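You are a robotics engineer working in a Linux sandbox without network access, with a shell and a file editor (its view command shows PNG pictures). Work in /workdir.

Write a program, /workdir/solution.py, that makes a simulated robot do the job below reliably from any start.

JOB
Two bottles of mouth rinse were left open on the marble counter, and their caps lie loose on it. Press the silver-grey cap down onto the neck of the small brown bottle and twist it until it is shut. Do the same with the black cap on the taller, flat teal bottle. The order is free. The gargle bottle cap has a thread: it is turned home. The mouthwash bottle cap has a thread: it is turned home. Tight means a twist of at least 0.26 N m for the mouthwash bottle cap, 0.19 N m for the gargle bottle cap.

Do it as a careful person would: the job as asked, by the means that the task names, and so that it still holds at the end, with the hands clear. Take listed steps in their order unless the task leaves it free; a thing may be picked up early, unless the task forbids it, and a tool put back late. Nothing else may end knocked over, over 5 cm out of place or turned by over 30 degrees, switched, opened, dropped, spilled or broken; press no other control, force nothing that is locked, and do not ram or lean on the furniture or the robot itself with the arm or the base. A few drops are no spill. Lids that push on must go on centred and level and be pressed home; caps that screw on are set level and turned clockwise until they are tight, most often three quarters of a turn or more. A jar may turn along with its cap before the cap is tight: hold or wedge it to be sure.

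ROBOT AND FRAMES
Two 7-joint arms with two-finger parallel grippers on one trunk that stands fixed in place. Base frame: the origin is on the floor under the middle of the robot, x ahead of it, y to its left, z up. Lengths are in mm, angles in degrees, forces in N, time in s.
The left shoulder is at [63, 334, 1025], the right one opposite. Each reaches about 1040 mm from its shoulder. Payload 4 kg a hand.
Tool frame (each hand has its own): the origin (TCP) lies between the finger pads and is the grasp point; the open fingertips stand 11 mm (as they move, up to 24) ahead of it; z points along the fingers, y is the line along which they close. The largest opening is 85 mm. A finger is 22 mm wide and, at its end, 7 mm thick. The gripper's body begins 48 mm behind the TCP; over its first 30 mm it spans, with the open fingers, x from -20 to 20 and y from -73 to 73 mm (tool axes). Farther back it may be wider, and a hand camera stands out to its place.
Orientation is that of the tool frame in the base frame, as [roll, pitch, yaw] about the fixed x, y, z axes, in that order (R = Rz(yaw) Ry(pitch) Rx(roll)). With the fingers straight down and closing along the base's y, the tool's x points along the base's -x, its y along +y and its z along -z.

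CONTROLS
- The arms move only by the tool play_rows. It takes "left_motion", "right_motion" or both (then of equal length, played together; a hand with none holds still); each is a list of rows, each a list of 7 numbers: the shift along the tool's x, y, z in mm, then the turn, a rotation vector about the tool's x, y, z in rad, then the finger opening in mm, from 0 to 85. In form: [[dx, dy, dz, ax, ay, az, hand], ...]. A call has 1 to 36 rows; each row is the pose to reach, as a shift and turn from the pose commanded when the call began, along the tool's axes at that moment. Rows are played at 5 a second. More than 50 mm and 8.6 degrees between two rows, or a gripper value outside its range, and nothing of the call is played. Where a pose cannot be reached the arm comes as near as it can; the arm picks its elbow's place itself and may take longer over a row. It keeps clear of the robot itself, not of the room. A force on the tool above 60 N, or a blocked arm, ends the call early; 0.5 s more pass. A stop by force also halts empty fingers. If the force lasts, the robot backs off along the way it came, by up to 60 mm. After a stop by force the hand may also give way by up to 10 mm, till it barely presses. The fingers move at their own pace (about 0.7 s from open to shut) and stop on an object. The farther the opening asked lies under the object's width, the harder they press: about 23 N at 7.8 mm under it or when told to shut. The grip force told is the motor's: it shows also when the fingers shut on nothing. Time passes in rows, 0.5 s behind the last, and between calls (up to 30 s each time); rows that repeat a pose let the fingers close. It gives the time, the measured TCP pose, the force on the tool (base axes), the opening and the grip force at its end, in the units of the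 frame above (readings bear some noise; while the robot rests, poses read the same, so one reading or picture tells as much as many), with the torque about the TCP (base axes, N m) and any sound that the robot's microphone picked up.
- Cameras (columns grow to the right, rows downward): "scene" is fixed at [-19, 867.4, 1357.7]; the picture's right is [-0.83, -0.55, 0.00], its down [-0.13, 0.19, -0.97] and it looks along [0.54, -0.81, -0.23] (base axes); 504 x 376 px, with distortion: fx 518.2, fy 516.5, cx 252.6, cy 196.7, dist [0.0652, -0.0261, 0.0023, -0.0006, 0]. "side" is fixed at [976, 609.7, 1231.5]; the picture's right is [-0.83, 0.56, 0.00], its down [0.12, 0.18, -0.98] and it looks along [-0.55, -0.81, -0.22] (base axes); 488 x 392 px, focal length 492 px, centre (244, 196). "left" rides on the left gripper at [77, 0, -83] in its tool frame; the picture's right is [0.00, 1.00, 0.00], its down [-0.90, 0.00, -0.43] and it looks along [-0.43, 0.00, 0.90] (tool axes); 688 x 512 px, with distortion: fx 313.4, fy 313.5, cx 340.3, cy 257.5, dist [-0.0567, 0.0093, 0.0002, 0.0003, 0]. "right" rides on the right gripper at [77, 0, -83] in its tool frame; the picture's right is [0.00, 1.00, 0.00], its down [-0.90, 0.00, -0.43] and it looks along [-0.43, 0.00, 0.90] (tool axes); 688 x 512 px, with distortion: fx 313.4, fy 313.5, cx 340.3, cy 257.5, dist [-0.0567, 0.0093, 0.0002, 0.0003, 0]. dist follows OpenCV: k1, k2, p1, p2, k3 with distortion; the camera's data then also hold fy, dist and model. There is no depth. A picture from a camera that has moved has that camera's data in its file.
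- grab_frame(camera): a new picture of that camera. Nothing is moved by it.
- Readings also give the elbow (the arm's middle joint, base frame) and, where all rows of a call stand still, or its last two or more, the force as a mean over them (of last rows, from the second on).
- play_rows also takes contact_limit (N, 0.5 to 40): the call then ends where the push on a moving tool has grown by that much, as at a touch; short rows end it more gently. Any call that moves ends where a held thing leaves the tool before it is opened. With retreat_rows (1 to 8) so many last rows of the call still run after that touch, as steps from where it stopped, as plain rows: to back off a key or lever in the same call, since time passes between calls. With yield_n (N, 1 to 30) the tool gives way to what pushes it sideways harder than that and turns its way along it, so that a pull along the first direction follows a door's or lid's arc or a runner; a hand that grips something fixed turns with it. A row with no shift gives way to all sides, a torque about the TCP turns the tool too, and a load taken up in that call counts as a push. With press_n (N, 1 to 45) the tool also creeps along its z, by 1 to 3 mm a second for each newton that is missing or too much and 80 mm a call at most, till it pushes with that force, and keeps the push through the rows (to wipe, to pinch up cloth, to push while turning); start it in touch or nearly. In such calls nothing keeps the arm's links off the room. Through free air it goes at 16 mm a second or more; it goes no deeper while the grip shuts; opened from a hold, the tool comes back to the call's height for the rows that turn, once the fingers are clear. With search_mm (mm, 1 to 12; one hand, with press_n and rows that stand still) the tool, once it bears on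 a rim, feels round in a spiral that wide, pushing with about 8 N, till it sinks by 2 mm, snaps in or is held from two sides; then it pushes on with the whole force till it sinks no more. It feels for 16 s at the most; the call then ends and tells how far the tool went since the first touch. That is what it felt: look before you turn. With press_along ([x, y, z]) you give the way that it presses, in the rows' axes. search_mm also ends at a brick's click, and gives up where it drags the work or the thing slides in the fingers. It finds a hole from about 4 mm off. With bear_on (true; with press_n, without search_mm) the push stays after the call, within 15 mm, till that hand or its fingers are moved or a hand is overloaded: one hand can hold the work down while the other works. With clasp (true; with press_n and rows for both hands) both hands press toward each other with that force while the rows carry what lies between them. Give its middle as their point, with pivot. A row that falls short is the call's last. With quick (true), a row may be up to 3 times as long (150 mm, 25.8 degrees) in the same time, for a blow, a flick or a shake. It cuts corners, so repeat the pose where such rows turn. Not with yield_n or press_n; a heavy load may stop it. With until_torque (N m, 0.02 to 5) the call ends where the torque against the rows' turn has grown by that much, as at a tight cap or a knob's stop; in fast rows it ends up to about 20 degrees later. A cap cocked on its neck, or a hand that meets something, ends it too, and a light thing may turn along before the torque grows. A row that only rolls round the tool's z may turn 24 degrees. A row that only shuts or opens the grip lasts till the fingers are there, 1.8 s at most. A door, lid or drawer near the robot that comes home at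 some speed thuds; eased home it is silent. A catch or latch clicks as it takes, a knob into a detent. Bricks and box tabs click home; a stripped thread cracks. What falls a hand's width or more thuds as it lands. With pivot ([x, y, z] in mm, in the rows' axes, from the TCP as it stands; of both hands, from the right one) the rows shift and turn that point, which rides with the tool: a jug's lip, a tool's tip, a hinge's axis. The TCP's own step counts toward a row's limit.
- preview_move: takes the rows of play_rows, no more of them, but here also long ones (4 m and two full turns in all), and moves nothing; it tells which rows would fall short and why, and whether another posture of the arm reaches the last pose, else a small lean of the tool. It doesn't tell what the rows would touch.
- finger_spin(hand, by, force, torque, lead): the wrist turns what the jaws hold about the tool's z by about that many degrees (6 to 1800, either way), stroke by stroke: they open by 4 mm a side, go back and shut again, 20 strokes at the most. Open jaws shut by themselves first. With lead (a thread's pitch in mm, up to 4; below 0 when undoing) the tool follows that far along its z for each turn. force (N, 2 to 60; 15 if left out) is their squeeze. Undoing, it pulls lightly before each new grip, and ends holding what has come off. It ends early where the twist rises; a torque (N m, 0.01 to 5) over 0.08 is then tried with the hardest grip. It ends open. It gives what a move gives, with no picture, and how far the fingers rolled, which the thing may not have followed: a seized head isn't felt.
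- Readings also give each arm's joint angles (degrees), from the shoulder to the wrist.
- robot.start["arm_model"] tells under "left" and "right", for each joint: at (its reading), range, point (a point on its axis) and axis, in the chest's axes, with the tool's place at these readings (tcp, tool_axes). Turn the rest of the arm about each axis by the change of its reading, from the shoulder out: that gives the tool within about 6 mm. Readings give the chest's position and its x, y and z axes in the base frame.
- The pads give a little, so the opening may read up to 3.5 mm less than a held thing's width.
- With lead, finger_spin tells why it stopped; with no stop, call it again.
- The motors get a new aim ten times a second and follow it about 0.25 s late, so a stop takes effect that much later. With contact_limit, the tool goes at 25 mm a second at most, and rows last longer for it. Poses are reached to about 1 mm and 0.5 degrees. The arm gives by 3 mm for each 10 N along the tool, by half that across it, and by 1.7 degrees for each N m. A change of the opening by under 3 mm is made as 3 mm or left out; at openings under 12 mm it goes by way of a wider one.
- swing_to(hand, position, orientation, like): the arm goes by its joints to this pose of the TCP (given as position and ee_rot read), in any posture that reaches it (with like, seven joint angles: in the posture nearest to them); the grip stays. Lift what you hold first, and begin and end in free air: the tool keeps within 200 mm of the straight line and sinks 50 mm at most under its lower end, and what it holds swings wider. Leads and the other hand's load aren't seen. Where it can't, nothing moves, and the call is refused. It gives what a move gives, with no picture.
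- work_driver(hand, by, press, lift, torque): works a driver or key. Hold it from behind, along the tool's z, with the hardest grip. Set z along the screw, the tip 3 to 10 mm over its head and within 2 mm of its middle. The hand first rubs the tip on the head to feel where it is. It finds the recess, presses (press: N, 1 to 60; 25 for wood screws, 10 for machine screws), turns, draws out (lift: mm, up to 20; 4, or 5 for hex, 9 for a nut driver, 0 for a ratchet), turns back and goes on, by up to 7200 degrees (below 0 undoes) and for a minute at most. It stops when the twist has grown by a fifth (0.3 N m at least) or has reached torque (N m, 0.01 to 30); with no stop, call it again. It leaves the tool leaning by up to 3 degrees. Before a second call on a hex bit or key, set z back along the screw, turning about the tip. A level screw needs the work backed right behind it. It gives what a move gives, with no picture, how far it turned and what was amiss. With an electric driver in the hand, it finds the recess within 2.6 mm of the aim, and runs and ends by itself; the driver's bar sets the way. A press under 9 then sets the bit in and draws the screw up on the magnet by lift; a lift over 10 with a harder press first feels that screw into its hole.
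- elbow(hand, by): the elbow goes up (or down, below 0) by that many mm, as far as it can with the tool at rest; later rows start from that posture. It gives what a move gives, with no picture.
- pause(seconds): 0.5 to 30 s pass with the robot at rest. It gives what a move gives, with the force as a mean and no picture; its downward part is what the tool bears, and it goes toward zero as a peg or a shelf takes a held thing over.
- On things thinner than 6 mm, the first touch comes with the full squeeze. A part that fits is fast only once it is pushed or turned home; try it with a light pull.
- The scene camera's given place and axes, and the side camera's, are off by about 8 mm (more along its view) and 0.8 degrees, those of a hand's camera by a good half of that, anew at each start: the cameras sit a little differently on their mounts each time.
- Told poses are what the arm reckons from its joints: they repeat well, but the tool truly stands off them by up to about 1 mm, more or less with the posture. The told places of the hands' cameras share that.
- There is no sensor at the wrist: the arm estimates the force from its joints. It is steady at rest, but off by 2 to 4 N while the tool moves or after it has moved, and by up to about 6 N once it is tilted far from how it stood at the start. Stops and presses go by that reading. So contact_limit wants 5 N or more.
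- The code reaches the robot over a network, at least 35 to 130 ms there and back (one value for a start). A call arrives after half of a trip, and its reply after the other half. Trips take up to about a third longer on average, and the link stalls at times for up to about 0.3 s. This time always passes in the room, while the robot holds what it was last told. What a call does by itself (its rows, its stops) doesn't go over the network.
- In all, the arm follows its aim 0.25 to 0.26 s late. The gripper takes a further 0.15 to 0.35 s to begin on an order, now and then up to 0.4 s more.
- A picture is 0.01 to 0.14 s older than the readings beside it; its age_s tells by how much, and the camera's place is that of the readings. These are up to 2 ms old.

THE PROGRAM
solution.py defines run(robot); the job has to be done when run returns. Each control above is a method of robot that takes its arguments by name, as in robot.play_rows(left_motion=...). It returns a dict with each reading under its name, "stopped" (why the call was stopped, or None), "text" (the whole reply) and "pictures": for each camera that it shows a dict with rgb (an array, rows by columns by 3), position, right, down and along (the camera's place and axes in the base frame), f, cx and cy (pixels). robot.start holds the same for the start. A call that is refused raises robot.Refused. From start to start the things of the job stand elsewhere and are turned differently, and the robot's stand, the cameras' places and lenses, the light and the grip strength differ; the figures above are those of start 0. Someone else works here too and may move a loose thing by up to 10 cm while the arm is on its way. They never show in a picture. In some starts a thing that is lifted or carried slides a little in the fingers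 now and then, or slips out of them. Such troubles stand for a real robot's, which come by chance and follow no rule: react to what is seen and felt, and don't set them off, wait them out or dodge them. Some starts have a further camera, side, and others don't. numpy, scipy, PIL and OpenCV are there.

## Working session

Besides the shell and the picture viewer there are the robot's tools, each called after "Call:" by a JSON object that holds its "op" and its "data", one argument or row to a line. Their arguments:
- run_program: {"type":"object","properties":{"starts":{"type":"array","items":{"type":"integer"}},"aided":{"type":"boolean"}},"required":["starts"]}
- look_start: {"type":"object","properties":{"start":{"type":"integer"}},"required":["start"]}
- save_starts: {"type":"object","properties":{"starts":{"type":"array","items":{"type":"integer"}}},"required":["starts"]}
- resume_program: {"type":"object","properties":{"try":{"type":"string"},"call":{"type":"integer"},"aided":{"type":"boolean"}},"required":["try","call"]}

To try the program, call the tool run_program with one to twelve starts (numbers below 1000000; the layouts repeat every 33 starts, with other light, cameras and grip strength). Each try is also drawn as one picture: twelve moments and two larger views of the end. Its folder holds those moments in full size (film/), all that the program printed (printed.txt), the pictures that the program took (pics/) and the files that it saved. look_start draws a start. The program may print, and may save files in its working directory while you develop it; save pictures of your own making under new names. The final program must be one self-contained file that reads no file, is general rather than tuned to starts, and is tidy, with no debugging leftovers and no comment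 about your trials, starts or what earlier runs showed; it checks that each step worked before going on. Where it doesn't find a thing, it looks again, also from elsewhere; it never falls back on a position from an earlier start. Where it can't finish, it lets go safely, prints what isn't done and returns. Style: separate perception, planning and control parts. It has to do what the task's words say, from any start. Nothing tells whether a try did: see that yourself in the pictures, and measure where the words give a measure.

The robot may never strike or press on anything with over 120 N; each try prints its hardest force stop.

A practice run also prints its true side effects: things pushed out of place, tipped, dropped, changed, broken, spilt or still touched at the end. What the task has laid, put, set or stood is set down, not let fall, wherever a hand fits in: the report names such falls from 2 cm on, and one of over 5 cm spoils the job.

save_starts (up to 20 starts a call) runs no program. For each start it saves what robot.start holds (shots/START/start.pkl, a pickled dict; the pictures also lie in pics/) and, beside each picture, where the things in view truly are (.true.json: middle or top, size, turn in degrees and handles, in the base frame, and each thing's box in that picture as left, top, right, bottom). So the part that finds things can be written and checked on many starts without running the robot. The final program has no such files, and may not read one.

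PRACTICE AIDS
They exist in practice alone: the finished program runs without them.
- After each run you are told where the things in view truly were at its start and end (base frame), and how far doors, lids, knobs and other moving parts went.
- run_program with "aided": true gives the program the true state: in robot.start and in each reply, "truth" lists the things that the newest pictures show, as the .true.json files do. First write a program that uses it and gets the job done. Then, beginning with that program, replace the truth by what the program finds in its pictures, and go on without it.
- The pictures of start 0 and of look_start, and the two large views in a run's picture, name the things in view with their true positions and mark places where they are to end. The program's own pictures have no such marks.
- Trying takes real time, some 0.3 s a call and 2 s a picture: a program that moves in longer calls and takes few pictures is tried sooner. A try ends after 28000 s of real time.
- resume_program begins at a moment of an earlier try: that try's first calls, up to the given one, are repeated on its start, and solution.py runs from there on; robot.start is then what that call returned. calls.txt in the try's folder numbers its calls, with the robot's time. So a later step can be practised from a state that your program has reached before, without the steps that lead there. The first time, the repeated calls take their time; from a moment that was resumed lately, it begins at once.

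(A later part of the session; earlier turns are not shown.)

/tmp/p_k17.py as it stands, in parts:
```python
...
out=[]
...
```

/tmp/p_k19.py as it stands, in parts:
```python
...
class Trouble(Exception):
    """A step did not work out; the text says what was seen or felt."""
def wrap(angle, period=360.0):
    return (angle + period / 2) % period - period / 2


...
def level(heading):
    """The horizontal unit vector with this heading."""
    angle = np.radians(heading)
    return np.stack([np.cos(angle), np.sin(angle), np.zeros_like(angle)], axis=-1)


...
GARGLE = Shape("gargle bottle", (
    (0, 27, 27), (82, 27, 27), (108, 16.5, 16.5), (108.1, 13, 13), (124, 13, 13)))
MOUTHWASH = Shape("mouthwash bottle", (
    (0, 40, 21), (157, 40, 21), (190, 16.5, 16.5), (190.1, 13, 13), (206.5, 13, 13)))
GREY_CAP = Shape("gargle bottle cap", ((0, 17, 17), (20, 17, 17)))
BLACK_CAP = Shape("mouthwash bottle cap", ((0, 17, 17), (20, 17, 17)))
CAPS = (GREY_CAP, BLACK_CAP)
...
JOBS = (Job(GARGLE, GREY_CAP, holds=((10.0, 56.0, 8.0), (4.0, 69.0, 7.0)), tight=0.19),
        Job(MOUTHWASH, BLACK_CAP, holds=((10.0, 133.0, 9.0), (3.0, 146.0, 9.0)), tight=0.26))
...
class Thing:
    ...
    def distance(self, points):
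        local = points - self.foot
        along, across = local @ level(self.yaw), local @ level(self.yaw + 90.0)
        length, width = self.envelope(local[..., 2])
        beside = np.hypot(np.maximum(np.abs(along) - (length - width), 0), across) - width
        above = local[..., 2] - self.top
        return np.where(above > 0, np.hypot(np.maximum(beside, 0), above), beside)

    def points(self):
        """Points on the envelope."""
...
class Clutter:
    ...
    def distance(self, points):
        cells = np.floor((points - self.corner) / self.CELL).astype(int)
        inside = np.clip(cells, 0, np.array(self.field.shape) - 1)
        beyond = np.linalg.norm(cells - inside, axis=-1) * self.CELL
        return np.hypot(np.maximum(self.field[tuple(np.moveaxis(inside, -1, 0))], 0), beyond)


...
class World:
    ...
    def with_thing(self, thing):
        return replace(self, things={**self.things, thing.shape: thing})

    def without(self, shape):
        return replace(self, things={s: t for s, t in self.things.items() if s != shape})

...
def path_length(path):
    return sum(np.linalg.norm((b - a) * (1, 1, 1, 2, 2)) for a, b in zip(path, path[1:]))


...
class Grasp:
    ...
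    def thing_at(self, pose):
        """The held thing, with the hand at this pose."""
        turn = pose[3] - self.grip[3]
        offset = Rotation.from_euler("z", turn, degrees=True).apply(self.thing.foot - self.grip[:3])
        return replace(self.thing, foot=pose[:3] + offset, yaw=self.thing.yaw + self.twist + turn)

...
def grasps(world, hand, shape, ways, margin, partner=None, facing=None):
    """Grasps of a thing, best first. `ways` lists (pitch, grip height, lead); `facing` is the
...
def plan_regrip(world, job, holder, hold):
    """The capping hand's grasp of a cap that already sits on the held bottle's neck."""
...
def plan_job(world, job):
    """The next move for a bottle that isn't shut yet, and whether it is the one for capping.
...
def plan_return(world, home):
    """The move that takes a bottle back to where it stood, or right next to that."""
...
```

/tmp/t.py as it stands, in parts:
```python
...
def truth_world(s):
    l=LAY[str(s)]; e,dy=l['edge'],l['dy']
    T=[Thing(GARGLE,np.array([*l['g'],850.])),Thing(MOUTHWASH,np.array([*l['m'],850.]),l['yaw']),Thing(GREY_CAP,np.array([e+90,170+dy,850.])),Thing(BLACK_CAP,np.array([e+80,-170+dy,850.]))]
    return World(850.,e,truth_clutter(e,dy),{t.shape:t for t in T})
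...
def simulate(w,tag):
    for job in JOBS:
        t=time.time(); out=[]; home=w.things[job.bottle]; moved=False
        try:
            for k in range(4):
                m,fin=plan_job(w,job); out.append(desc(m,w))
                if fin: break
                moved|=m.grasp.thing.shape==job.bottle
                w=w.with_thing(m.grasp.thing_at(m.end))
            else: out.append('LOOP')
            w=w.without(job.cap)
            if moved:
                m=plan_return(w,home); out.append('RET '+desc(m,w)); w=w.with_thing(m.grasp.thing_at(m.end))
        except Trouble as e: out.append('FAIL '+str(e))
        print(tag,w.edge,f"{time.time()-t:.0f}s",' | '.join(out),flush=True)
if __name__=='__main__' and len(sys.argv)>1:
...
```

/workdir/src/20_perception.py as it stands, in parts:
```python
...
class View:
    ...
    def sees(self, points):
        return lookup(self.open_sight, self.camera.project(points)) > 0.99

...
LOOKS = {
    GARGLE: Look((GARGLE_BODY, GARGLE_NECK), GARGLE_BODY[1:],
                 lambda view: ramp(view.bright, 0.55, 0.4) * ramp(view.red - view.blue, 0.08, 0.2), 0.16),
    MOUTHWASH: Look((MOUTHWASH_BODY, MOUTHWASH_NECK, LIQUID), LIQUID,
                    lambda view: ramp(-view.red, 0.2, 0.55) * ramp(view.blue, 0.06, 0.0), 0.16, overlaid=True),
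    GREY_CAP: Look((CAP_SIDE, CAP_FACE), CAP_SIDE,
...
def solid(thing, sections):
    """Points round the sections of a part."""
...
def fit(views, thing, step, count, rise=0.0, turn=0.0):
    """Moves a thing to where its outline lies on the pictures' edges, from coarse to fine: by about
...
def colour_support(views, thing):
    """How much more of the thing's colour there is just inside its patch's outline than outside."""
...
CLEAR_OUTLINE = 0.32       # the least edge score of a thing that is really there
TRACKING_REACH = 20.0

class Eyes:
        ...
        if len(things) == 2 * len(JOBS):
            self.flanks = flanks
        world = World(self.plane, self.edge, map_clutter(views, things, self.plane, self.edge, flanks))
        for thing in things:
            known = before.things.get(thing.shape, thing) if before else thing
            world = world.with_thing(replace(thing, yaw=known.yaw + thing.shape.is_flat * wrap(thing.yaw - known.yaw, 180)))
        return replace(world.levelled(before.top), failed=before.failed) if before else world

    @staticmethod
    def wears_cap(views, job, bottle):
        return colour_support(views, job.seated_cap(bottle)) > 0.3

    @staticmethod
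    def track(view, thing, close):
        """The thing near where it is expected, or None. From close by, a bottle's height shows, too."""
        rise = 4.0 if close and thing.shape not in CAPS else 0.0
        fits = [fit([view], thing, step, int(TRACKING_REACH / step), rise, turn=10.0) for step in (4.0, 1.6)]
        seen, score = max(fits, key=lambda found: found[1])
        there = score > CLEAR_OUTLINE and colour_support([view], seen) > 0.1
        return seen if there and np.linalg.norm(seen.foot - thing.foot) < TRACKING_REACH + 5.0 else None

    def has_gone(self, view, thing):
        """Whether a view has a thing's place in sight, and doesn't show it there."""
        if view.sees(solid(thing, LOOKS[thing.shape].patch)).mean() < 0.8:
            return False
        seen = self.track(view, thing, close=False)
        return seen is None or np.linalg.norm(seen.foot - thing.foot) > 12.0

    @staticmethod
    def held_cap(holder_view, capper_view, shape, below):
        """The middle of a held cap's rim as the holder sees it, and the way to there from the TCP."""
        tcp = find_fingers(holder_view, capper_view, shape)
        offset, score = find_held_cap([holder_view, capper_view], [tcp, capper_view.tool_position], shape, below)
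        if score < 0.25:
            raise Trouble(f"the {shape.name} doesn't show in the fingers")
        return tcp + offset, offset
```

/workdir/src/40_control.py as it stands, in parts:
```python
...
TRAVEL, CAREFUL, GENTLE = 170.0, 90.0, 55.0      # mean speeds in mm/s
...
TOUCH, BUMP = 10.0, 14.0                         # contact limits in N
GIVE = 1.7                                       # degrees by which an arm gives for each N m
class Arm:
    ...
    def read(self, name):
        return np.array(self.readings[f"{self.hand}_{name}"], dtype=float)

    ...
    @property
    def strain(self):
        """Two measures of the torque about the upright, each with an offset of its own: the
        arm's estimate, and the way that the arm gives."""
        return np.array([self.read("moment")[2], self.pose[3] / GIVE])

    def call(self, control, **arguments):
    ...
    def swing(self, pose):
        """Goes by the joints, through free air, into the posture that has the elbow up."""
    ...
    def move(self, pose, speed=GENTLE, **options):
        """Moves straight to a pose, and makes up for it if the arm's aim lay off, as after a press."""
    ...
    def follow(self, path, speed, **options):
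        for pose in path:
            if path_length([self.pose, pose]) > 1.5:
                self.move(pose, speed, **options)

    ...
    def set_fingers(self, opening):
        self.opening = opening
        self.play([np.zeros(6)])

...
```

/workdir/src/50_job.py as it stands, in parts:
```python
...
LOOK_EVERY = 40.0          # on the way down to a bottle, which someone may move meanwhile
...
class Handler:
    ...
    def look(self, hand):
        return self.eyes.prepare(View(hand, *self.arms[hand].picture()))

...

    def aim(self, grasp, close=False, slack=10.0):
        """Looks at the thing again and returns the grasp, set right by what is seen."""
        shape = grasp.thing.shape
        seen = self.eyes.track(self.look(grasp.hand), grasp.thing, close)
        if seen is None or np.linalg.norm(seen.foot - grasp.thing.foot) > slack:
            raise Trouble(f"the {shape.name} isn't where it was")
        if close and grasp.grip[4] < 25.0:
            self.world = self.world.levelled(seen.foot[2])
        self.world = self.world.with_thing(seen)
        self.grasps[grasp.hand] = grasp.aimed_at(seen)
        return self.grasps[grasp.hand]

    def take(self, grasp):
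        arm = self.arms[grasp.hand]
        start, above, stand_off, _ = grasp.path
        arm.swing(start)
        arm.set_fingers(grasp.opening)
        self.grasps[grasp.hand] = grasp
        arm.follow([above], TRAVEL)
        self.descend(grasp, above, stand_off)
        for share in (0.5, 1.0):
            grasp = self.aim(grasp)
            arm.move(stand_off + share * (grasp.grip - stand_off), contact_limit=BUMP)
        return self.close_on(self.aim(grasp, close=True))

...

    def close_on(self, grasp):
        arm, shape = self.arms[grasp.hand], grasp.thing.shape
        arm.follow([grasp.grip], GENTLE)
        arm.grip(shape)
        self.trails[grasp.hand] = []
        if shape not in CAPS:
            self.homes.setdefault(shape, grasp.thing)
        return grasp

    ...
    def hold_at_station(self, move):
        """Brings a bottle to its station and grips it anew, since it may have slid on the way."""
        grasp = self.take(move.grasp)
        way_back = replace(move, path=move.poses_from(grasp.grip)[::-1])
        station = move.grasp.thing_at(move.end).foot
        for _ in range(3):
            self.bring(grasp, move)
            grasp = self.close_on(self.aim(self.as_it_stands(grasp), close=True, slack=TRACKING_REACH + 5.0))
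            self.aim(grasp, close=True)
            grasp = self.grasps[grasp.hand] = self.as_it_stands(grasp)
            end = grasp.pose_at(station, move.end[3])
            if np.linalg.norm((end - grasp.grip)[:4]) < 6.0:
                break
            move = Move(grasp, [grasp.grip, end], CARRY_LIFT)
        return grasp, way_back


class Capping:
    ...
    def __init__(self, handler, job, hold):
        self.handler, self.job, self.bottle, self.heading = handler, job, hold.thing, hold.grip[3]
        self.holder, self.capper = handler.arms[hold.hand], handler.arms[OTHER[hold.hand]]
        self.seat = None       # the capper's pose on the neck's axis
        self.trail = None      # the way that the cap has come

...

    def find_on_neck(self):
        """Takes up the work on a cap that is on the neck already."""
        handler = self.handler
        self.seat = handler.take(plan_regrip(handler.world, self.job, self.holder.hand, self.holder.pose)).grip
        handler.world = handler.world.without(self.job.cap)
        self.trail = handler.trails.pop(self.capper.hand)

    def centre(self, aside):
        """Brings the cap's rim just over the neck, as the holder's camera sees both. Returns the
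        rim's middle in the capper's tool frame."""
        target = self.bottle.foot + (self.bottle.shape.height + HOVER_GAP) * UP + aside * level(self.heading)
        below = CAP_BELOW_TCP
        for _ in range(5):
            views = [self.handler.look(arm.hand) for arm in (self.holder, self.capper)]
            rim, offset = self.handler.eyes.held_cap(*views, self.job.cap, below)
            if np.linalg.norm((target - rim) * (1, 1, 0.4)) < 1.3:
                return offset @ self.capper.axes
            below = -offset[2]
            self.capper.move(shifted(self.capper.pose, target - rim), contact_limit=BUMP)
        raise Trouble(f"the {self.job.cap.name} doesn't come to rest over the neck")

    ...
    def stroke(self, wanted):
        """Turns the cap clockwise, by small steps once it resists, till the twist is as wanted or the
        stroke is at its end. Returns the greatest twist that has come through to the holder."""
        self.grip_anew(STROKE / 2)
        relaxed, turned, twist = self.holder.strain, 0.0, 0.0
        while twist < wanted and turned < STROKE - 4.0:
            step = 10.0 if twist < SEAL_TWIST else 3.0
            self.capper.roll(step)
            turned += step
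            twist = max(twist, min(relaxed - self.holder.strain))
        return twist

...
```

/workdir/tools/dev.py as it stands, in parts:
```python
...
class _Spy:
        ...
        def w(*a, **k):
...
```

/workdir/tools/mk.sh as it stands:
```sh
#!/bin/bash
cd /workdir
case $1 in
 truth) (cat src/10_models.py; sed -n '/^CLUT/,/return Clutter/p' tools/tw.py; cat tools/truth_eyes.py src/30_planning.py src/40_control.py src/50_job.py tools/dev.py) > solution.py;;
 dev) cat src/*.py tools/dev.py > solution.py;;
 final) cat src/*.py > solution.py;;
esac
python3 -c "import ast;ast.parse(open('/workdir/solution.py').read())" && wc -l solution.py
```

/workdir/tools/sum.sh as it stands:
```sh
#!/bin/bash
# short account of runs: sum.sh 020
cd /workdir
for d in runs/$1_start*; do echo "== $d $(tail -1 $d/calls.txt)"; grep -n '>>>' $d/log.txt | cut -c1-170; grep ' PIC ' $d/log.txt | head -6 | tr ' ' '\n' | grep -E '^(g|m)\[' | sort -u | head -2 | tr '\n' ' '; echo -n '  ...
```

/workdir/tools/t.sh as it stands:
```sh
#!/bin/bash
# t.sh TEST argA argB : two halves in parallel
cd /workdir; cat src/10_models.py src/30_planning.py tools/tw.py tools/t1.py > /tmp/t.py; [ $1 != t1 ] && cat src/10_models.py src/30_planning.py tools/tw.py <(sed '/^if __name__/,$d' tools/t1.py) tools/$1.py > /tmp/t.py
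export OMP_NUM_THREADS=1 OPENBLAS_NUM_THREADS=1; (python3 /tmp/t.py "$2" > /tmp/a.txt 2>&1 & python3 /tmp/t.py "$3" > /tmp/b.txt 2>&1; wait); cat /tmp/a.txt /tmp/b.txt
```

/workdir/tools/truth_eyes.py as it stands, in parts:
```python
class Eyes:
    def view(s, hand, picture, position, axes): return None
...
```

```bash
cd /workdir && for r in 020_start4 020_start0 020_start8; do echo $r; grep -E 'stroke/|>>>' runs/$r/log.txt | awk '/>>>/{print; next} {t=($3 ~ /grip_anew/)?"G":""; for(i=1;i<=NF;i++){ if($i=="Mz"){c=$(i+1);h=$(i+2)} if($i=="oy")o=$(i+1); if($i=="w")w=$(i+1)} if($3 ~ /grip\/set_f/ || t=="") printf "%s%s/%s ", t,h,o}' | cut -c1-900; done
```

```text
020_start4
>>> the gargle bottle isn't where it was; letting go and looking again
G-0.48/-60.0 -0.51/-60.0 -0.4/-60.0 -0.69/-60.0 -0.81/-60.0 -0.75/-60.0 -0.6/-60.0 -0.52/-59.9 -0.47/-60.0 -0.62/-60.1 -0.86/-60.0 G-0.62/-59.9 -0.64/-60.0 -0.7/-60.0 -0.71/-60.0 -0.75/-60.1 -0.98/-60.3 -0.88/-60.3 -0.83/-60.3 -0.93/-60.3 -0.78/-60.4 -1.01/-60.5 >>> the gargle bottle cap is tight: it has borne a twist of 0.36 N m
G0.28/-93.4 0.22/-93.4 0.3/-93.3 0.22/-93.4 0.23/-93.4 0.23/-93.4 0.25/-93.3 0.28/-93.4 0.22/-93.3 0.12/-93.4 0.19/-93.3 G0.08/-93.3 0.11/-93.4 0.14/-93.4 0.14/-93.4 0.05/-93.4 -0.07/-93.7 -0.11/-93.7 -0.13/-93.9 -0.23/-93.9 -0.16/-94.1 -0.19/-93.9 -0.27/-94.1 -0.55/-94.6 >>> the mouthwash bottle cap is tight: it has borne a twist of 0.63 N m
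>>> the mouthwash bottle isn't where it was; letting go and looking again
020_start0
>>> the gargle bottle cap isn't where it was; letting go and looking again
>>> the gargle bottle cap isn't where it was; letting go and looking again
G-0.54/-85.3 -0.54/-85.3 -0.59/-85.3 -0.59/-85.3 -0.6/-85.3 -0.55/-85.3 -0.56/-85.3 -0.55/-85.3 -0.56/-85.3 -0.56/-85.3 -0.57/-85.3 G-0.66/-85.3 -0.94/-85.3 -0.52/-85.3 -0.51/-85.4 -0.33/-85.3 -0.48/-85.7 -0.78/-86.0 -0.96/-86.2 -0.89/-86.2 -0.87/-86.1 -0.85/-86.1 -0.83/-86.0 -0.81/-85.9 -0.74/-85.9 -0.8/-86.0 -0.8/-86.2 -0.93/-86.4 -0.82/-86.2 G-0.37/-85.3 -0.84/-85.8 -0.89/-86.0 -0.97/-86.2 >>> the mouthwash bottle cap is tight: it has borne a twist of 0.53 N m
>>> the mouthwash bottle isn't where it was; letting go and looking again
G-0.49/-60.1 -0.52/-60.1 -0.46/-60.1 -0.49/-60.1 -0.47/-60.1 -0.44/-60.1 -0.54/-60.1 -0.45/-60.1 -0.51/-60.1 -0.51/-60.1 -0.48/-60.1 G-0.41/-60.0 -0.43/-60.1 -0.42/-60.1 -0.42/-60.1 -0.43/-60.1 -0.56/-60.3 -0.6/-60.5 -0.59/-60.4 -0.68/-60.5 -0.7/-60.6 -0.83/-60.7 >>> the gargle bottle cap is tight: it has borne a twist of 0.41 N m
020_start8
>>> the gargle bottle isn't where it was; letting go and looking again
G0.73/-79.8 0.7/-79.8 0.69/-79.8 0.7/-79.8 0.69/-79.8 0.65/-79.9 0.67/-79.9 0.56/-79.8 0.5/-79.9 0.61/-79.9 0.73/-79.9 G0.77/-79.8 0.78/-79.9 0.77/-79.9 0.76/-79.8 0.77/-79.9 0.58/-80.1 0.51/-80.2 0.48/-80.2 0.47/-80.3 0.47/-80.3 0.44/-80.4 0.44/-80.4 0.36/-80.5 >>> the gargle bottle cap is tight: it has borne a twist of 0.40 N m
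G0.22/-100.1 0.18/-100.2 0.18/-100.2 0.14/-100.2 0.15/-100.2 0.08/-100.1 0.31/-100.2 0.21/-100.2 0.34/-100.2 0.26/-100.2 0.22/-100.2 G0.28/-100.1 0.32/-100.2 0.33/-100.2 0.32/-100.2 0.2/-100.2 -0.04/-100.5 -0.03/-100.6 -0.13/-100.7 -0.23/-100.7 -0.36/-100.6 -0.27/-100.6 -0.18/-100.4 -0.14/-100.5 -0.21/-100.7 -0.24/-100.7 -0.26/-100.7 -0.19/-100.7 -0.29/-100.8 -0.32/-100.9 >>> the mouthwash bottle cap is tight: it has borne a twist of 0.46 N m
>>> the mouthwash bottle isn't where it was; letting go and looking again
```

```bash
cd /workdir && python3 - <<'E'
def sub(path, old, new):
    s=open(path).read(); assert s.count(old)==1, (path, old[:60], s.count(old)); open(path,'w').write(s.replace(old,new))
P='src/20_perception.py'; C='src/40_control.py'; J='src/50_job.py'
s=open(P).read()
a=s.index('    @staticmethod\n    def track('); b=s.index('    @staticmethod\n    def held_cap(')
s=s[:a]+'''    @staticmethod
    def track(view, thing, close):
        """The thing near where it is expected, or None. From close by, a bottle's height shows, too.
        One picture tells little of the distance, so the expected place wins in case of doubt."""
        rise = 4.0 if close and thing.shape not in CAPS else 0.0
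        found = []
        for step, count in ((4.0, 5), (1.6, 12), (1.3, 3)):
            seen, score = fit([view], thing, step, count, rise, turn=10.0)
            support, moved = colour_support([view], seen), np.linalg.norm(seen.foot - thing.foot)
            if score > CLEAR_OUTLINE and support > 0.1 and moved < TRACKING_REACH:
                found.append((score + 0.1 * support - 0.004 * moved, seen))
        return max(found, key=lambda merit_and_thing: merit_and_thing[0])[1] if found else None

    def has_gone(self, view, thing):
        """Whether a view has a thing's place in sight, and doesn't show it there."""
        in_sight = view.sees(solid(thing, LOOKS[thing.shape].patch)).mean() > 0.8
        return in_sight and self.track(view, thing, close=False) is None

'''+s[b:]
s=s.replace('TRACKING_REACH = 20.0','TRACKING_REACH = 25.0')
open(P,'w').write(s)
sub(C,'''    def strain(self):
        """Two measures of the torque about the upright, each with an offset of its own: the
        arm's estimate, and the way that the arm gives."""
        return np.array([self.read("moment")[2], self.pose[3] / GIVE])
''','''    def strain(self):
        """The torque about the upright on the resting hand, but for an offset. It is told by how
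        far the arm gives, which is steadier than the arm's own estimate."""
        return self.pose[3] / GIVE
''')
sub(J,"twist = max(twist, min(relaxed - self.holder.strain))","twist = max(twist, relaxed - self.holder.strain)")
sub(J,"slack=10.0","slack=15.0")
sub(J,"slack=TRACKING_REACH + 5.0","slack=TRACKING_REACH")
s=open(J).read()
a=s.index('    def take(self, grasp):'); b=s.index('    def close_on(')
s=s[:a]+'''    def approach(self, grasp):
        """Takes the open hand to a grasp's stand-off, with an eye on a bottle that it goes for."""
        arm, thing = self.arms[grasp.hand], grasp.thing
        start, above, stand_off, _ = grasp.path
        arm.swing(start)
        arm.set_fingers(grasp.opening)
        self.grasps[grasp.hand] = grasp
        arm.follow([above], TRAVEL)
        legs = 1 if thing.shape in CAPS else int(path_length([above, stand_off]) / LOOK_EVERY) + 1
        for pose in np.linspace(above, stand_off, legs + 1)[1:]:
            if thing.shape not in CAPS and self.eyes.has_gone(self.look(grasp.hand), thing):
                raise Trouble(f"the {thing.shape.name} isn't where it was")
            arm.follow([pose], CAREFUL, contact_limit=BUMP)

    def take(self, grasp):
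        self.approach(grasp)
        stand_off = grasp.path[-2]
        for share in (0.5, 1.0):
            grasp = self.aim(grasp)
            self.arms[grasp.hand].move(stand_off + share * (grasp.grip - stand_off), contact_limit=BUMP)
        return self.close_on(self.aim(grasp, close=True))

'''+s[b:]
a=s.index('    def find_on_neck(self):'); b=s.index('    def centre(')
s=s[:a]+'''    def find_on_neck(self):
        """Takes up the work on a cap that is on the neck already."""
        grasp = plan_regrip(self.handler.world, self.job, self.holder.hand, self.holder.pose)
        self.handler.approach(grasp)
        self.capper.move(grasp.grip, contact_limit=BUMP)
        self.seat = grasp.grip

'''+s[b:]
s=s.replace("self.trail = None      # the way","self.trail = []        # the way")
open(J,'w').write(s)
E
cat > tools/t2.py <<'E'
def displaced(s,seed):
    rng=np.random.default_rng(seed); w=truth_world(s)
    sh=[GARGLE,GARGLE,GARGLE,MOUTHWASH,MOUTHWASH,GREY_CAP,BLACK_CAP][seed%7]
    while True:
        t=w.things[sh]; t=replace(t,foot=t.foot+rng.uniform(45,100)*level(rng.uniform(0,360)),yaw=t.yaw+sh.is_flat*rng.uniform(-20,20))
        p=t.points()
        if p[:,0].min()>w.edge+5 and w.clutter.distance(p).min()>0 and all(o.distance(p).min()>5 for o in w.without(sh).things.values()):
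            return w.with_thing(t), f"{seed} L{s} {sh.name[:4]}{'C'*(sh in CAPS)}{t.foot[:2]-(w.edge,0)}"
def whole(w,tag):
    t=time.time(); out=[]; homes={}; shut=set(); fails={j:0 for j in JOBS}
    for r in range(16):
        away=lambda j: j.bottle in homes and (np.linalg.norm(w.things[j.bottle].foot-homes[j.bottle].foot)>35 or abs(wrap(w.things[j.bottle].yaw-homes[j.bottle].yaw))>26)
        left=[j for j in JOBS if (j not in shut or away(j)) and fails[j]<2]
        if not left: break
        job=min(left,key=lambda j:fails[j])
        try:
            if job in shut: m,fin=plan_return(w,homes[job.bottle]),False; out.append('R')
            else: m,fin=plan_job(w,job)
            sh=m.grasp.thing.shape
            if sh not in CAPS: homes.setdefault(sh,m.grasp.thing)
            out.append(f"{sh.name[0]}{'C'*(sh in CAPS)}{m.grasp.hand[0]}{'!'*fin}")
            if fin: shut.add(job); w=w.without(job.cap).with_thing(replace(m.grasp.thing_at(m.grasp.grip),capped=True))
            else: w=w.with_thing(m.grasp.thing_at(m.end))
        except Trouble as e: fails[job]+=1; out.append('F'+job.bottle.name[0])
    print(tag,w.edge,f"{time.time()-t:.0f}s",' '.join(out),'' if len(shut)==2 else 'FAIL','AWAY' if any(away(j) for j in JOBS) else '',flush=True)
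if len(sys.argv)>1:
  for seed in eval(sys.argv[1]): whole(*displaced(seed%20,seed))
E
timeout 570 tools/t.sh t2 'range(0,40)' 'range(40,80)'
```

```text
(no output)
```

```bash
cd /workdir && sleep 200; cat /tmp/a.txt /tmp/b.txt; pgrep -fa t.py
```

```text
0 L0 garg[151. 147.] 620 62s gr! mr mCr ml! R mr  
1 L1 garg[241.  58.] 570.0 2s gr! ml!  
2 L2 garg[162.  93.] 520.0 2s gr! ml!  
3 L3 mout[207.  -3.] 570.0 5s gCl gr! ml ml! R ml  
4 L4 mout[ 95. -56.] 570.0 2s gr! ml!  
40 L0 gargC[60. 90.] 620 18s gCl gl! mr mCr ml! R mr  
41 L1 moutC[  91. -267.] 570.0 7s gr! mCr mr!  
42 L2 garg[271. 168.] 520.0 4s gl gr! R gl ml!  
43 L3 garg[139.  59.] 570.0 3s gr! ml ml! R ml  
44 L4 garg[190. 125.] 570.0 2s gr! ml!  
45 L5 mout[121. -99.] 620 7s gr! mCr ml!  
46 L6 mout[270. -71.] 570.0 3s gr! mr ml! R mr  
47 L7 gargC[92. 34.] 570.0 4s gCl gr! ml!  
48 L8 moutC[  25. -208.] 570.0 3s gr! ml ml! R ml  
49 L9 garg[158.  35.] 570.0 2s gr! ml!  
50 L10 garg[241.  22.] 570.0 3s gl gr! R gl ml!  
51 L11 garg[146. 181.] 520.0 62s gr! ml!  
52 L12 mout[ 129. -122.] 570.0 2s gr! ml!  
53 L13 mout[ 173. -103.] 620 7s gr! mCr ml!  
54 L14 gargC[ 33. 163.] 620 9s gr! mr mCr ml! R mr  
55 L15 moutC[  22. -217.] 570.0 2s gr! ml!  
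56 L16 garg[263.  21.] 570.0 2s gr! ml!  
57 L17 garg[140. 103.] 620.0 7s gr! mCr ml!  
58 L18 garg[241.  24.] 570.0 4s Fg ml ml! R ml Fg FAIL 
59 L19 mout[ 230. -118.] 620 5s gr! mCr ml!  
60 L0 mout[223. -45.] 620 8s gr! mr mCr ml! R mr  
61 L1 gargC[ 99. 105.] 570.0 2s gr! ml!  
62 L2 moutC[  79. -249.] 520.0 1s gr! ml!  
63 L3 garg[239. 175.] 570.0 2s gl gr! R gl ml!  
64 L4 garg[97. 59.] 570.0 2s gr! ml ml! R ml  
65 L5 garg[99. 98.] 620 8s gr! mCr ml!  
66 L6 mout[ 152. -205.] 570.0 2s gr! ml!  
67 L7 mout[230. -40.] 570.0 1s gr! ml!  
68 L8 gargC[131. 112.] 570.0 5s gr! ml ml! R ml  
```

```bash
cd /workdir
pkill -f t.py; cp /tmp/t.py /tmp/stress.py; (OMP_NUM_THREADS=1 OPENBLAS_NUM_THREADS=1 nohup nice python3 /tmp/stress.py '[*range(5,40),*range(69,200)]' > /tmp/s.txt 2>&1 &) ; tools/mk.sh dev
```

```text
1780 solution.py
```

Call:
{"op": "run_program", "data": {
  "starts": [13,17,2,15,6],
  "aided": true
}}

```text
start 13: the program ran to its end; ended at 1082 s after 617 calls; force stops 0; side effects: none; picture: runs/021_start13/film.png
truly, at the start (base frame, mm): gargle bottle middle [785.0, 107.0, 904.0], turned 125.0 degrees; mouthwash bottle middle [802.0, -58.0, 945.0], turned 47.0 degrees
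truly, at the end (base frame, mm): gargle bottle middle [787.0, 108.0, 904.0], turned 124.0 degrees; mouthwash bottle middle [802.0, -58.0, 945.0], turned 48.0 degrees; developer bottle pump middle [745.0, -415.0, 1044.0], slid to -0.0 (shut 0.0, open 12.0); developer bottle middle [750.0, -415.0, 934.0], turned -90.0 degrees; gargle bottle cap middle [787.0, 108.0, 968.0], turned -63.0 degrees; mouthwash bottle cap middle [802.0, -58.0, 1050.0], turned -36.0 degrees; face towel middle [762.0, 403.0, 853.0], its own corners [[663.0, 506.0, 853.0], [657.0, 309.0, 853.0], [856.0, 302.0, 853.0], [862.0, 500.0, 853.0]], 100% lying open; heated roller middle [800.0, 225.0, 881.0], turned 180.0 degrees
truly, parts that move: developer bottle pump slides from 0 (shut) to 12 (open) mm: -0 at the start, -0 to -0 on the way, -0 at the end; roller case button slides from 0 (shut) to 2 (open) mm: -0 at the start, -0 to -0 on the way, -0 at the end; roller case lid turns from 0 (shut) to 100 (open) degrees: -0 at the start, -0 to -0 on the way, -0 at the end; wax warmer dial turns from 0 (shut) to 180 (open) degrees: 0 at the start, 0 to 0 on the way, 0 at the end; towel warmer button slides from 0 (shut) to 2 (open) mm: -0 at the start, -0 to -0 on the way, -0 at the end; straightener arm turns from 0 (shut) to 9 (open) degrees: 9 at the start, 9 to 9 on the way, 9 at the end; facial steamer switch turns from -7 (shut) to 7 (open) degrees: -7 at the start, -7 to -7 on the way, -7 at the end; kettle lid turns from 0 (shut) to 82 (open) degrees: -0 at the start, -0 to -0 on the way, -0 at the end
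the gargle bottle cap is tight: it has borne a twist of 0.47 N m
the gargle bottle doesn't show; letting go and looking again
the left hand fell short of its aim by 18 mm; letting go and looking again
the gargle bottle doesn't show; letting go and looking again
the left hand fell short of its aim by 19 mm; letting go and looking again
the gargle bottle doesn't show; letting go and looking again
the left hand fell short of its aim by 18 mm; letting go and looking again
the gargle bottle doesn't show; letting go and looking again
the mouthwash bottle cap is tight: it has borne a twist of 0.65 N m

start 17: the program ran to its end; ended at 787 s after 460 calls; force stops 0; side effects: none; picture: runs/021_start17/film.png
truly, at the start (base frame, mm): gargle bottle middle [810.0, 64.0, 904.0], turned 102.0 degrees; mouthwash bottle middle [769.0, -140.0, 945.0], turned 142.0 degrees; gargle bottle cap middle [710.0, 120.0, 860.0], turned 180.0 degrees
truly, at the end (base frame, mm): gargle bottle middle [809.0, 65.0, 904.0], turned 102.0 degrees; mouthwash bottle middle [769.0, -141.0, 945.0], turned 142.0 degrees; developer bottle pump middle [744.0, -465.0, 1044.0], slid to -0.0 (shut 0.0, open 12.0); mouthwash bottle cap middle [769.0, -141.0, 1050.0], turned -72.0 degrees; developer bottle middle [750.0, -465.0, 934.0], turned -90.0 degrees; face towel middle [762.0, 353.0, 853.0], its own corners [[663.0, 456.0, 853.0], [657.0, 259.0, 853.0], [856.0, 252.0, 853.0], [862.0, 450.0, 853.0]], 100% lying open; heated roller middle [800.0, 175.0, 881.0], turned 180.0 degrees
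truly, parts that move: developer bottle pump slides from 0 (shut) to 12 (open) mm: -0 at the start, -0 to -0 on the way, -0 at the end; roller case button slides from 0 (shut) to 2 (open) mm: -0 at the start, -0 to -0 on the way, -0 at the end; roller case lid turns from 0 (shut) to 100 (open) degrees: -0 at the start, -0 to -0 on the way, -0 at the end; wax warmer dial turns from 0 (shut) to 180 (open) degrees: 0 at the start, 0 to 0 on the way, 0 at the end; towel warmer button slides from 0 (shut) to 2 (open) mm: -0 at the start, -0 to -0 on the way, -0 at the end; straightener arm turns from 0 (shut) to 9 (open) degrees: 9 at the start, 9 to 9 on the way, 9 at the end; facial steamer switch turns from -7 (shut) to 7 (open) degrees: -7 at the start, -7 to -7 on the way, -7 at the end; kettle lid turns from 0 (shut) to 82 (open) degrees: -0 at the start, -0 to -0 on the way, -0 at the end
the gargle bottle cap is tight: it has borne a twist of 0.59 N m
the mouthwash bottle cap is tight: it has borne a twist of 0.48 N m

start 2: the program ran to its end; ended at 461 s after 282 calls; force stops 0; side effects: none; picture: runs/021_start2/film.png
truly, at the start (base frame, mm): gargle bottle middle [722.0, 122.0, 904.0], turned -131.0 degrees; mouthwash bottle middle [679.0, -38.0, 945.0], turned -47.0 degrees; mouthwash bottle cap middle [600.0, -170.0, 860.0], turned 180.0 degrees; gargle bottle cap middle [610.0, 170.0, 860.0], turned 180.0 degrees; developer bottle pump middle [645.0, -415.0, 1044.0], slid to -0.0 (shut 0.0, open 12.0)
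truly, at the end (base frame, mm): gargle bottle middle [722.0, 123.0, 904.0], turned -130.0 degrees; mouthwash bottle middle [679.0, -38.0, 945.0], turned -47.0 degrees; developer bottle pump middle [645.0, -415.0, 1044.0], slid to -0.0 (shut 0.0, open 12.0); developer bottle middle [650.0, -415.0, 934.0], turned -90.0 degrees; mouthwash bottle cap middle [679.0, -38.0, 1050.0], turned -35.0 degrees; gargle bottle cap middle [722.0, 123.0, 968.0], turned -67.0 degrees; heated roller middle [700.0, 225.0, 881.0], turned -180.0 degrees; face towel middle [662.0, 403.0, 853.0], its own corners [[563.0, 507.0, 853.0], [557.0, 309.0, 853.0], [756.0, 303.0, 853.0], [762.0, 500.0, 853.0]], 100% lying open; straightener arm middle [766.0, -265.0, 897.0], turned to 9.0 degrees (shut 0.0, open 9.0); gargling cup middle [640.0, -575.0, 895.0], turned -180.0 degrees; hair straightener middle [773.0, -265.0, 861.0], turned -90.0 degrees; straightener heat switch middle [809.0, -284.0, 859.0], slid to 0.0 (shut 0.0, open 20.0)
truly, parts that move: developer bottle pump slides from 0 (shut) to 12 (open) mm: -0 at the start, -0 to -0 on the way, -0 at the end; straightener arm turns from 0 (shut) to 9 (open) degrees: 9 at the start, 9 to 9 on the way, 9 at the end; roller case button slides from 0 (shut) to 2 (open) mm: -0 at the start, -0 to -0 on the way, -0 at the end; roller case lid turns from 0 (shut) to 100 (open) degrees: -0 at the start, -0 to -0 on the way, -0 at the end; facial steamer switch turns from -7 (shut) to 7 (open) degrees: -7 at the start, -7 to -7 on the way, -7 at the end; wax warmer dial turns from 0 (shut) to 180 (open) degrees: 0 at the start, 0 to 0 on the way, 0 at the end; kettle lid turns from 0 (shut) to 82 (open) degrees: -0 at the start, -0 to -0 on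 the way, -0 at the end; face wash tube lid turns from 0 (shut) to 150 (open) degrees: -0 at the start, -0 to -0 on the way, -0 at the end
the gargle bottle cap is tight: it has borne a twist of 0.47 N m
the mouthwash bottle cap is tight: it has borne a twist of 0.47 N m

start 15: the program ran to its end; ended at 612 s after 348 calls; force stops 0; side effects: none; picture: runs/021_start15/film.png
truly, at the start (base frame, mm): gargle bottle middle [724.0, 61.0, 904.0], turned 158.0 degrees; mouthwash bottle middle [767.0, -118.0, 945.0], turned -65.0 degrees; gargle bottle cap middle [660.0, 120.0, 860.0], turned 180.0 degrees
truly, at the end (base frame, mm): gargle bottle middle [725.0, 61.0, 904.0], turned 158.0 degrees; mouthwash bottle middle [767.0, -117.0, 945.0], turned -65.0 degrees; developer bottle pump middle [694.0, -465.0, 1044.0], slid to -0.0 (shut 0.0, open 12.0); developer bottle middle [700.0, -465.0, 934.0], turned -90.0 degrees; mouthwash bottle cap middle [767.0, -117.0, 1050.0], turned -65.0 degrees; face towel middle [712.0, 353.0, 853.0], its own corners [[613.0, 456.0, 853.0], [607.0, 259.0, 853.0], [806.0, 252.0, 853.0], [812.0, 450.0, 853.0]], 100% lying open; gargle bottle cap middle [725.0, 61.0, 968.0], turned -27.0 degrees; heated roller middle [750.0, 175.0, 881.0], turned 180.0 degrees; straightener arm middle [816.0, -315.0, 897.0], turned to 9.0 degrees (shut 0.0, open 9.0)
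truly, parts that move: developer bottle pump slides from 0 (shut) to 12 (open) mm: -0 at the start, -0 to -0 on the way, -0 at the end; straightener arm turns from 0 (shut) to 9 (open) degrees: 9 at the start, 9 to 9 on the way, 9 at the end; roller case button slides from 0 (shut) to 2 (open) mm: -0 at the start, -0 to -0 on the way, -0 at the end; roller case lid turns from 0 (shut) to 100 (open) degrees: -0 at the start, -0 to -0 on the way, -0 at the end; wax warmer dial turns from 0 (shut) to 180 (open) degrees: 0 at the start, 0 to 0 on the way, 0 at the end; towel warmer button slides from 0 (shut) to 2 (open) mm: -0 at the start, -0 to -0 on the way, -0 at the end; facial steamer switch turns from -7 (shut) to 7 (open) degrees: -7 at the start, -7 to -7 on the way, -7 at the end; kettle lid turns from 0 (shut) to 82 (open) degrees: -0 at the start, -0 to -0 on the way, -0 at the end
the gargle bottle cap is tight: it has borne a twist of 0.63 N m
the mouthwash bottle cap is tight: it has borne a twist of 0.47 N m

start 6: the program ran to its end; ended at 678 s after 378 calls; force stops 0; side effects: none; picture: runs/021_start6/film.png
truly, at the start (base frame, mm): gargle bottle middle [788.0, 15.0, 904.0], turned -119.0 degrees; mouthwash bottle middle [756.0, -115.0, 945.0], turned 89.0 degrees; mouthwash bottle cap middle [650.0, -220.0, 860.0], turned 180.0 degrees; developer bottle pump middle [694.0, -465.0, 1044.0], slid to -0.0 (shut 0.0, open 12.0); gargle bottle cap middle [660.0, 120.0, 860.0], turned 180.0 degrees
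truly, at the end (base frame, mm): gargle bottle middle [788.0, 15.0, 904.0], turned -118.0 degrees; mouthwash bottle middle [742.0, -115.0, 945.0], turned 100.0 degrees; developer bottle pump middle [694.0, -465.0, 1044.0], slid to -0.0 (shut 0.0, open 12.0); mouthwash bottle cap middle [742.0, -115.0, 1050.0], turned -71.0 degrees; developer bottle middle [700.0, -465.0, 934.0], turned -90.0 degrees; face towel middle [712.0, 353.0, 853.0], its own corners [[613.0, 456.0, 853.0], [607.0, 259.0, 853.0], [806.0, 252.0, 853.0], [812.0, 450.0, 853.0]], 100% lying open; heated roller middle [750.0, 175.0, 881.0], turned 180.0 degrees; straightener arm middle [816.0, -315.0, 897.0], turned to 9.0 degrees (shut 0.0, open 9.0)
truly, parts that move: developer bottle pump slides from 0 (shut) to 12 (open) mm: -0 at the start, -0 to -0 on the way, -0 at the end; straightener arm turns from 0 (shut) to 9 (open) degrees: 9 at the start, 9 to 9 on the way, 9 at the end; roller case button slides from 0 (shut) to 2 (open) mm: -0 at the start, -0 to -0 on the way, -0 at the end; roller case lid turns from 0 (shut) to 100 (open) degrees: -0 at the start, -0 to -0 on the way, -0 at the end; wax warmer dial turns from 0 (shut) to 180 (open) degrees: 0 at the start, 0 to 0 on the way, 0 at the end; towel warmer button slides from 0 (shut) to 2 (open) mm: -0 at the start, -0 to -0 on the way, -0 at the end; facial steamer switch turns from -7 (shut) to 7 (open) degrees: -7 at the start, -7 to -7 on the way, -7 at the end; straightener heat switch slides from 0 (shut) to 20 (open) mm: 0 at the start, 0 to 0 on the way, 0 at the end
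the gargle bottle cap is tight: it has borne a twist of 0.59 N m
the mouthwash bottle cap is tight: it has borne a twist of 0.48 N m
```

```bash
cd /workdir && tools/sum.sh 021; wc -l /tmp/s.txt; awk '/FAIL|AWAY|F[gm]/ || $0 ~ / [0-9]{3}s/' /tmp/s.txt
```

```text
== runs/021_start13 617 1082.1 s swing_to
109:>>> the gargle bottle cap is tight: it has borne a twist of 0.47 N m
140:>>> the gargle bottle doesn't show; letting go and looking again
203:>>> the left hand fell short of its aim by 18 mm; letting go and looking again
225:>>> the gargle bottle doesn't show; letting go and looking again
249:>>> the left hand fell short of its aim by 19 mm; letting go and looking again
271:>>> the gargle bottle doesn't show; letting go and looking again
295:>>> the left hand fell short of its aim by 18 mm; letting go and looking again
317:>>> the gargle bottle doesn't show; letting go and looking again
480:>>> the mouthwash bottle cap is tight: it has borne a twist of 0.65 N m
g[785,107,904]y125t0 m[802,-58,945]y47t0  -> gC[787,108,968]y-63t0 g[787,108,904]y124t0 mC[802,-58,1050]y-36t0 m[802,-58,945]y48t0 
== runs/021_start15 348 612.2 s swing_to
115:>>> the gargle bottle cap is tight: it has borne a twist of 0.63 N m
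248:>>> the mouthwash bottle cap is tight: it has borne a twist of 0.47 N m
g[724,61,904]y158t0 m[767,-118,945]y-65t0  -> gC[725,61,968]y-27t0 g[725,61,904]y158t0 mC[767,-117,1050]y-65t0 m[767,-117,945]y-65t0 
== runs/021_start17 460 787.4 s swing_to
169:>>> the gargle bottle cap is tight: it has borne a twist of 0.59 N m
396:>>> the mouthwash bottle cap is tight: it has borne a twist of 0.48 N m
g[810,64,904]y102t0 m[769,-140,945]y142t0  -> gC[809,65,968]y-16t0 g[809,65,904]y102t0 mC[769,-141,1050]y-72t0 m[769,-141,945]y142t0 
== runs/021_start2 282 460.6 s swing_to
112:>>> the gargle bottle cap is tight: it has borne a twist of 0.47 N m
236:>>> the mouthwash bottle cap is tight: it has borne a twist of 0.47 N m
g[722,122,904]y-131t0 m[679,-38,945]y-47t0  -> gC[722,123,968]y-67t0 g[722,123,904]y-130t0 mC[679,-38,1050]y-35t0 m[679,-38,945]y-47t0 
== runs/021_start6 378 678.4 s swing_to
116:>>> the gargle bottle cap is tight: it has borne a twist of 0.59 N m
273:>>> the mouthwash bottle cap is tight: it has borne a twist of 0.48 N m
g[788,15,904]y-119t0 m[756,-115,945]y89t0  -> gC[788,15,968]y-82t0 g[788,15,904]y-118t0 mC[742,-115,1050]y-71t0 m[742,-115,945]y100t0 
35 /tmp/s.txt
```

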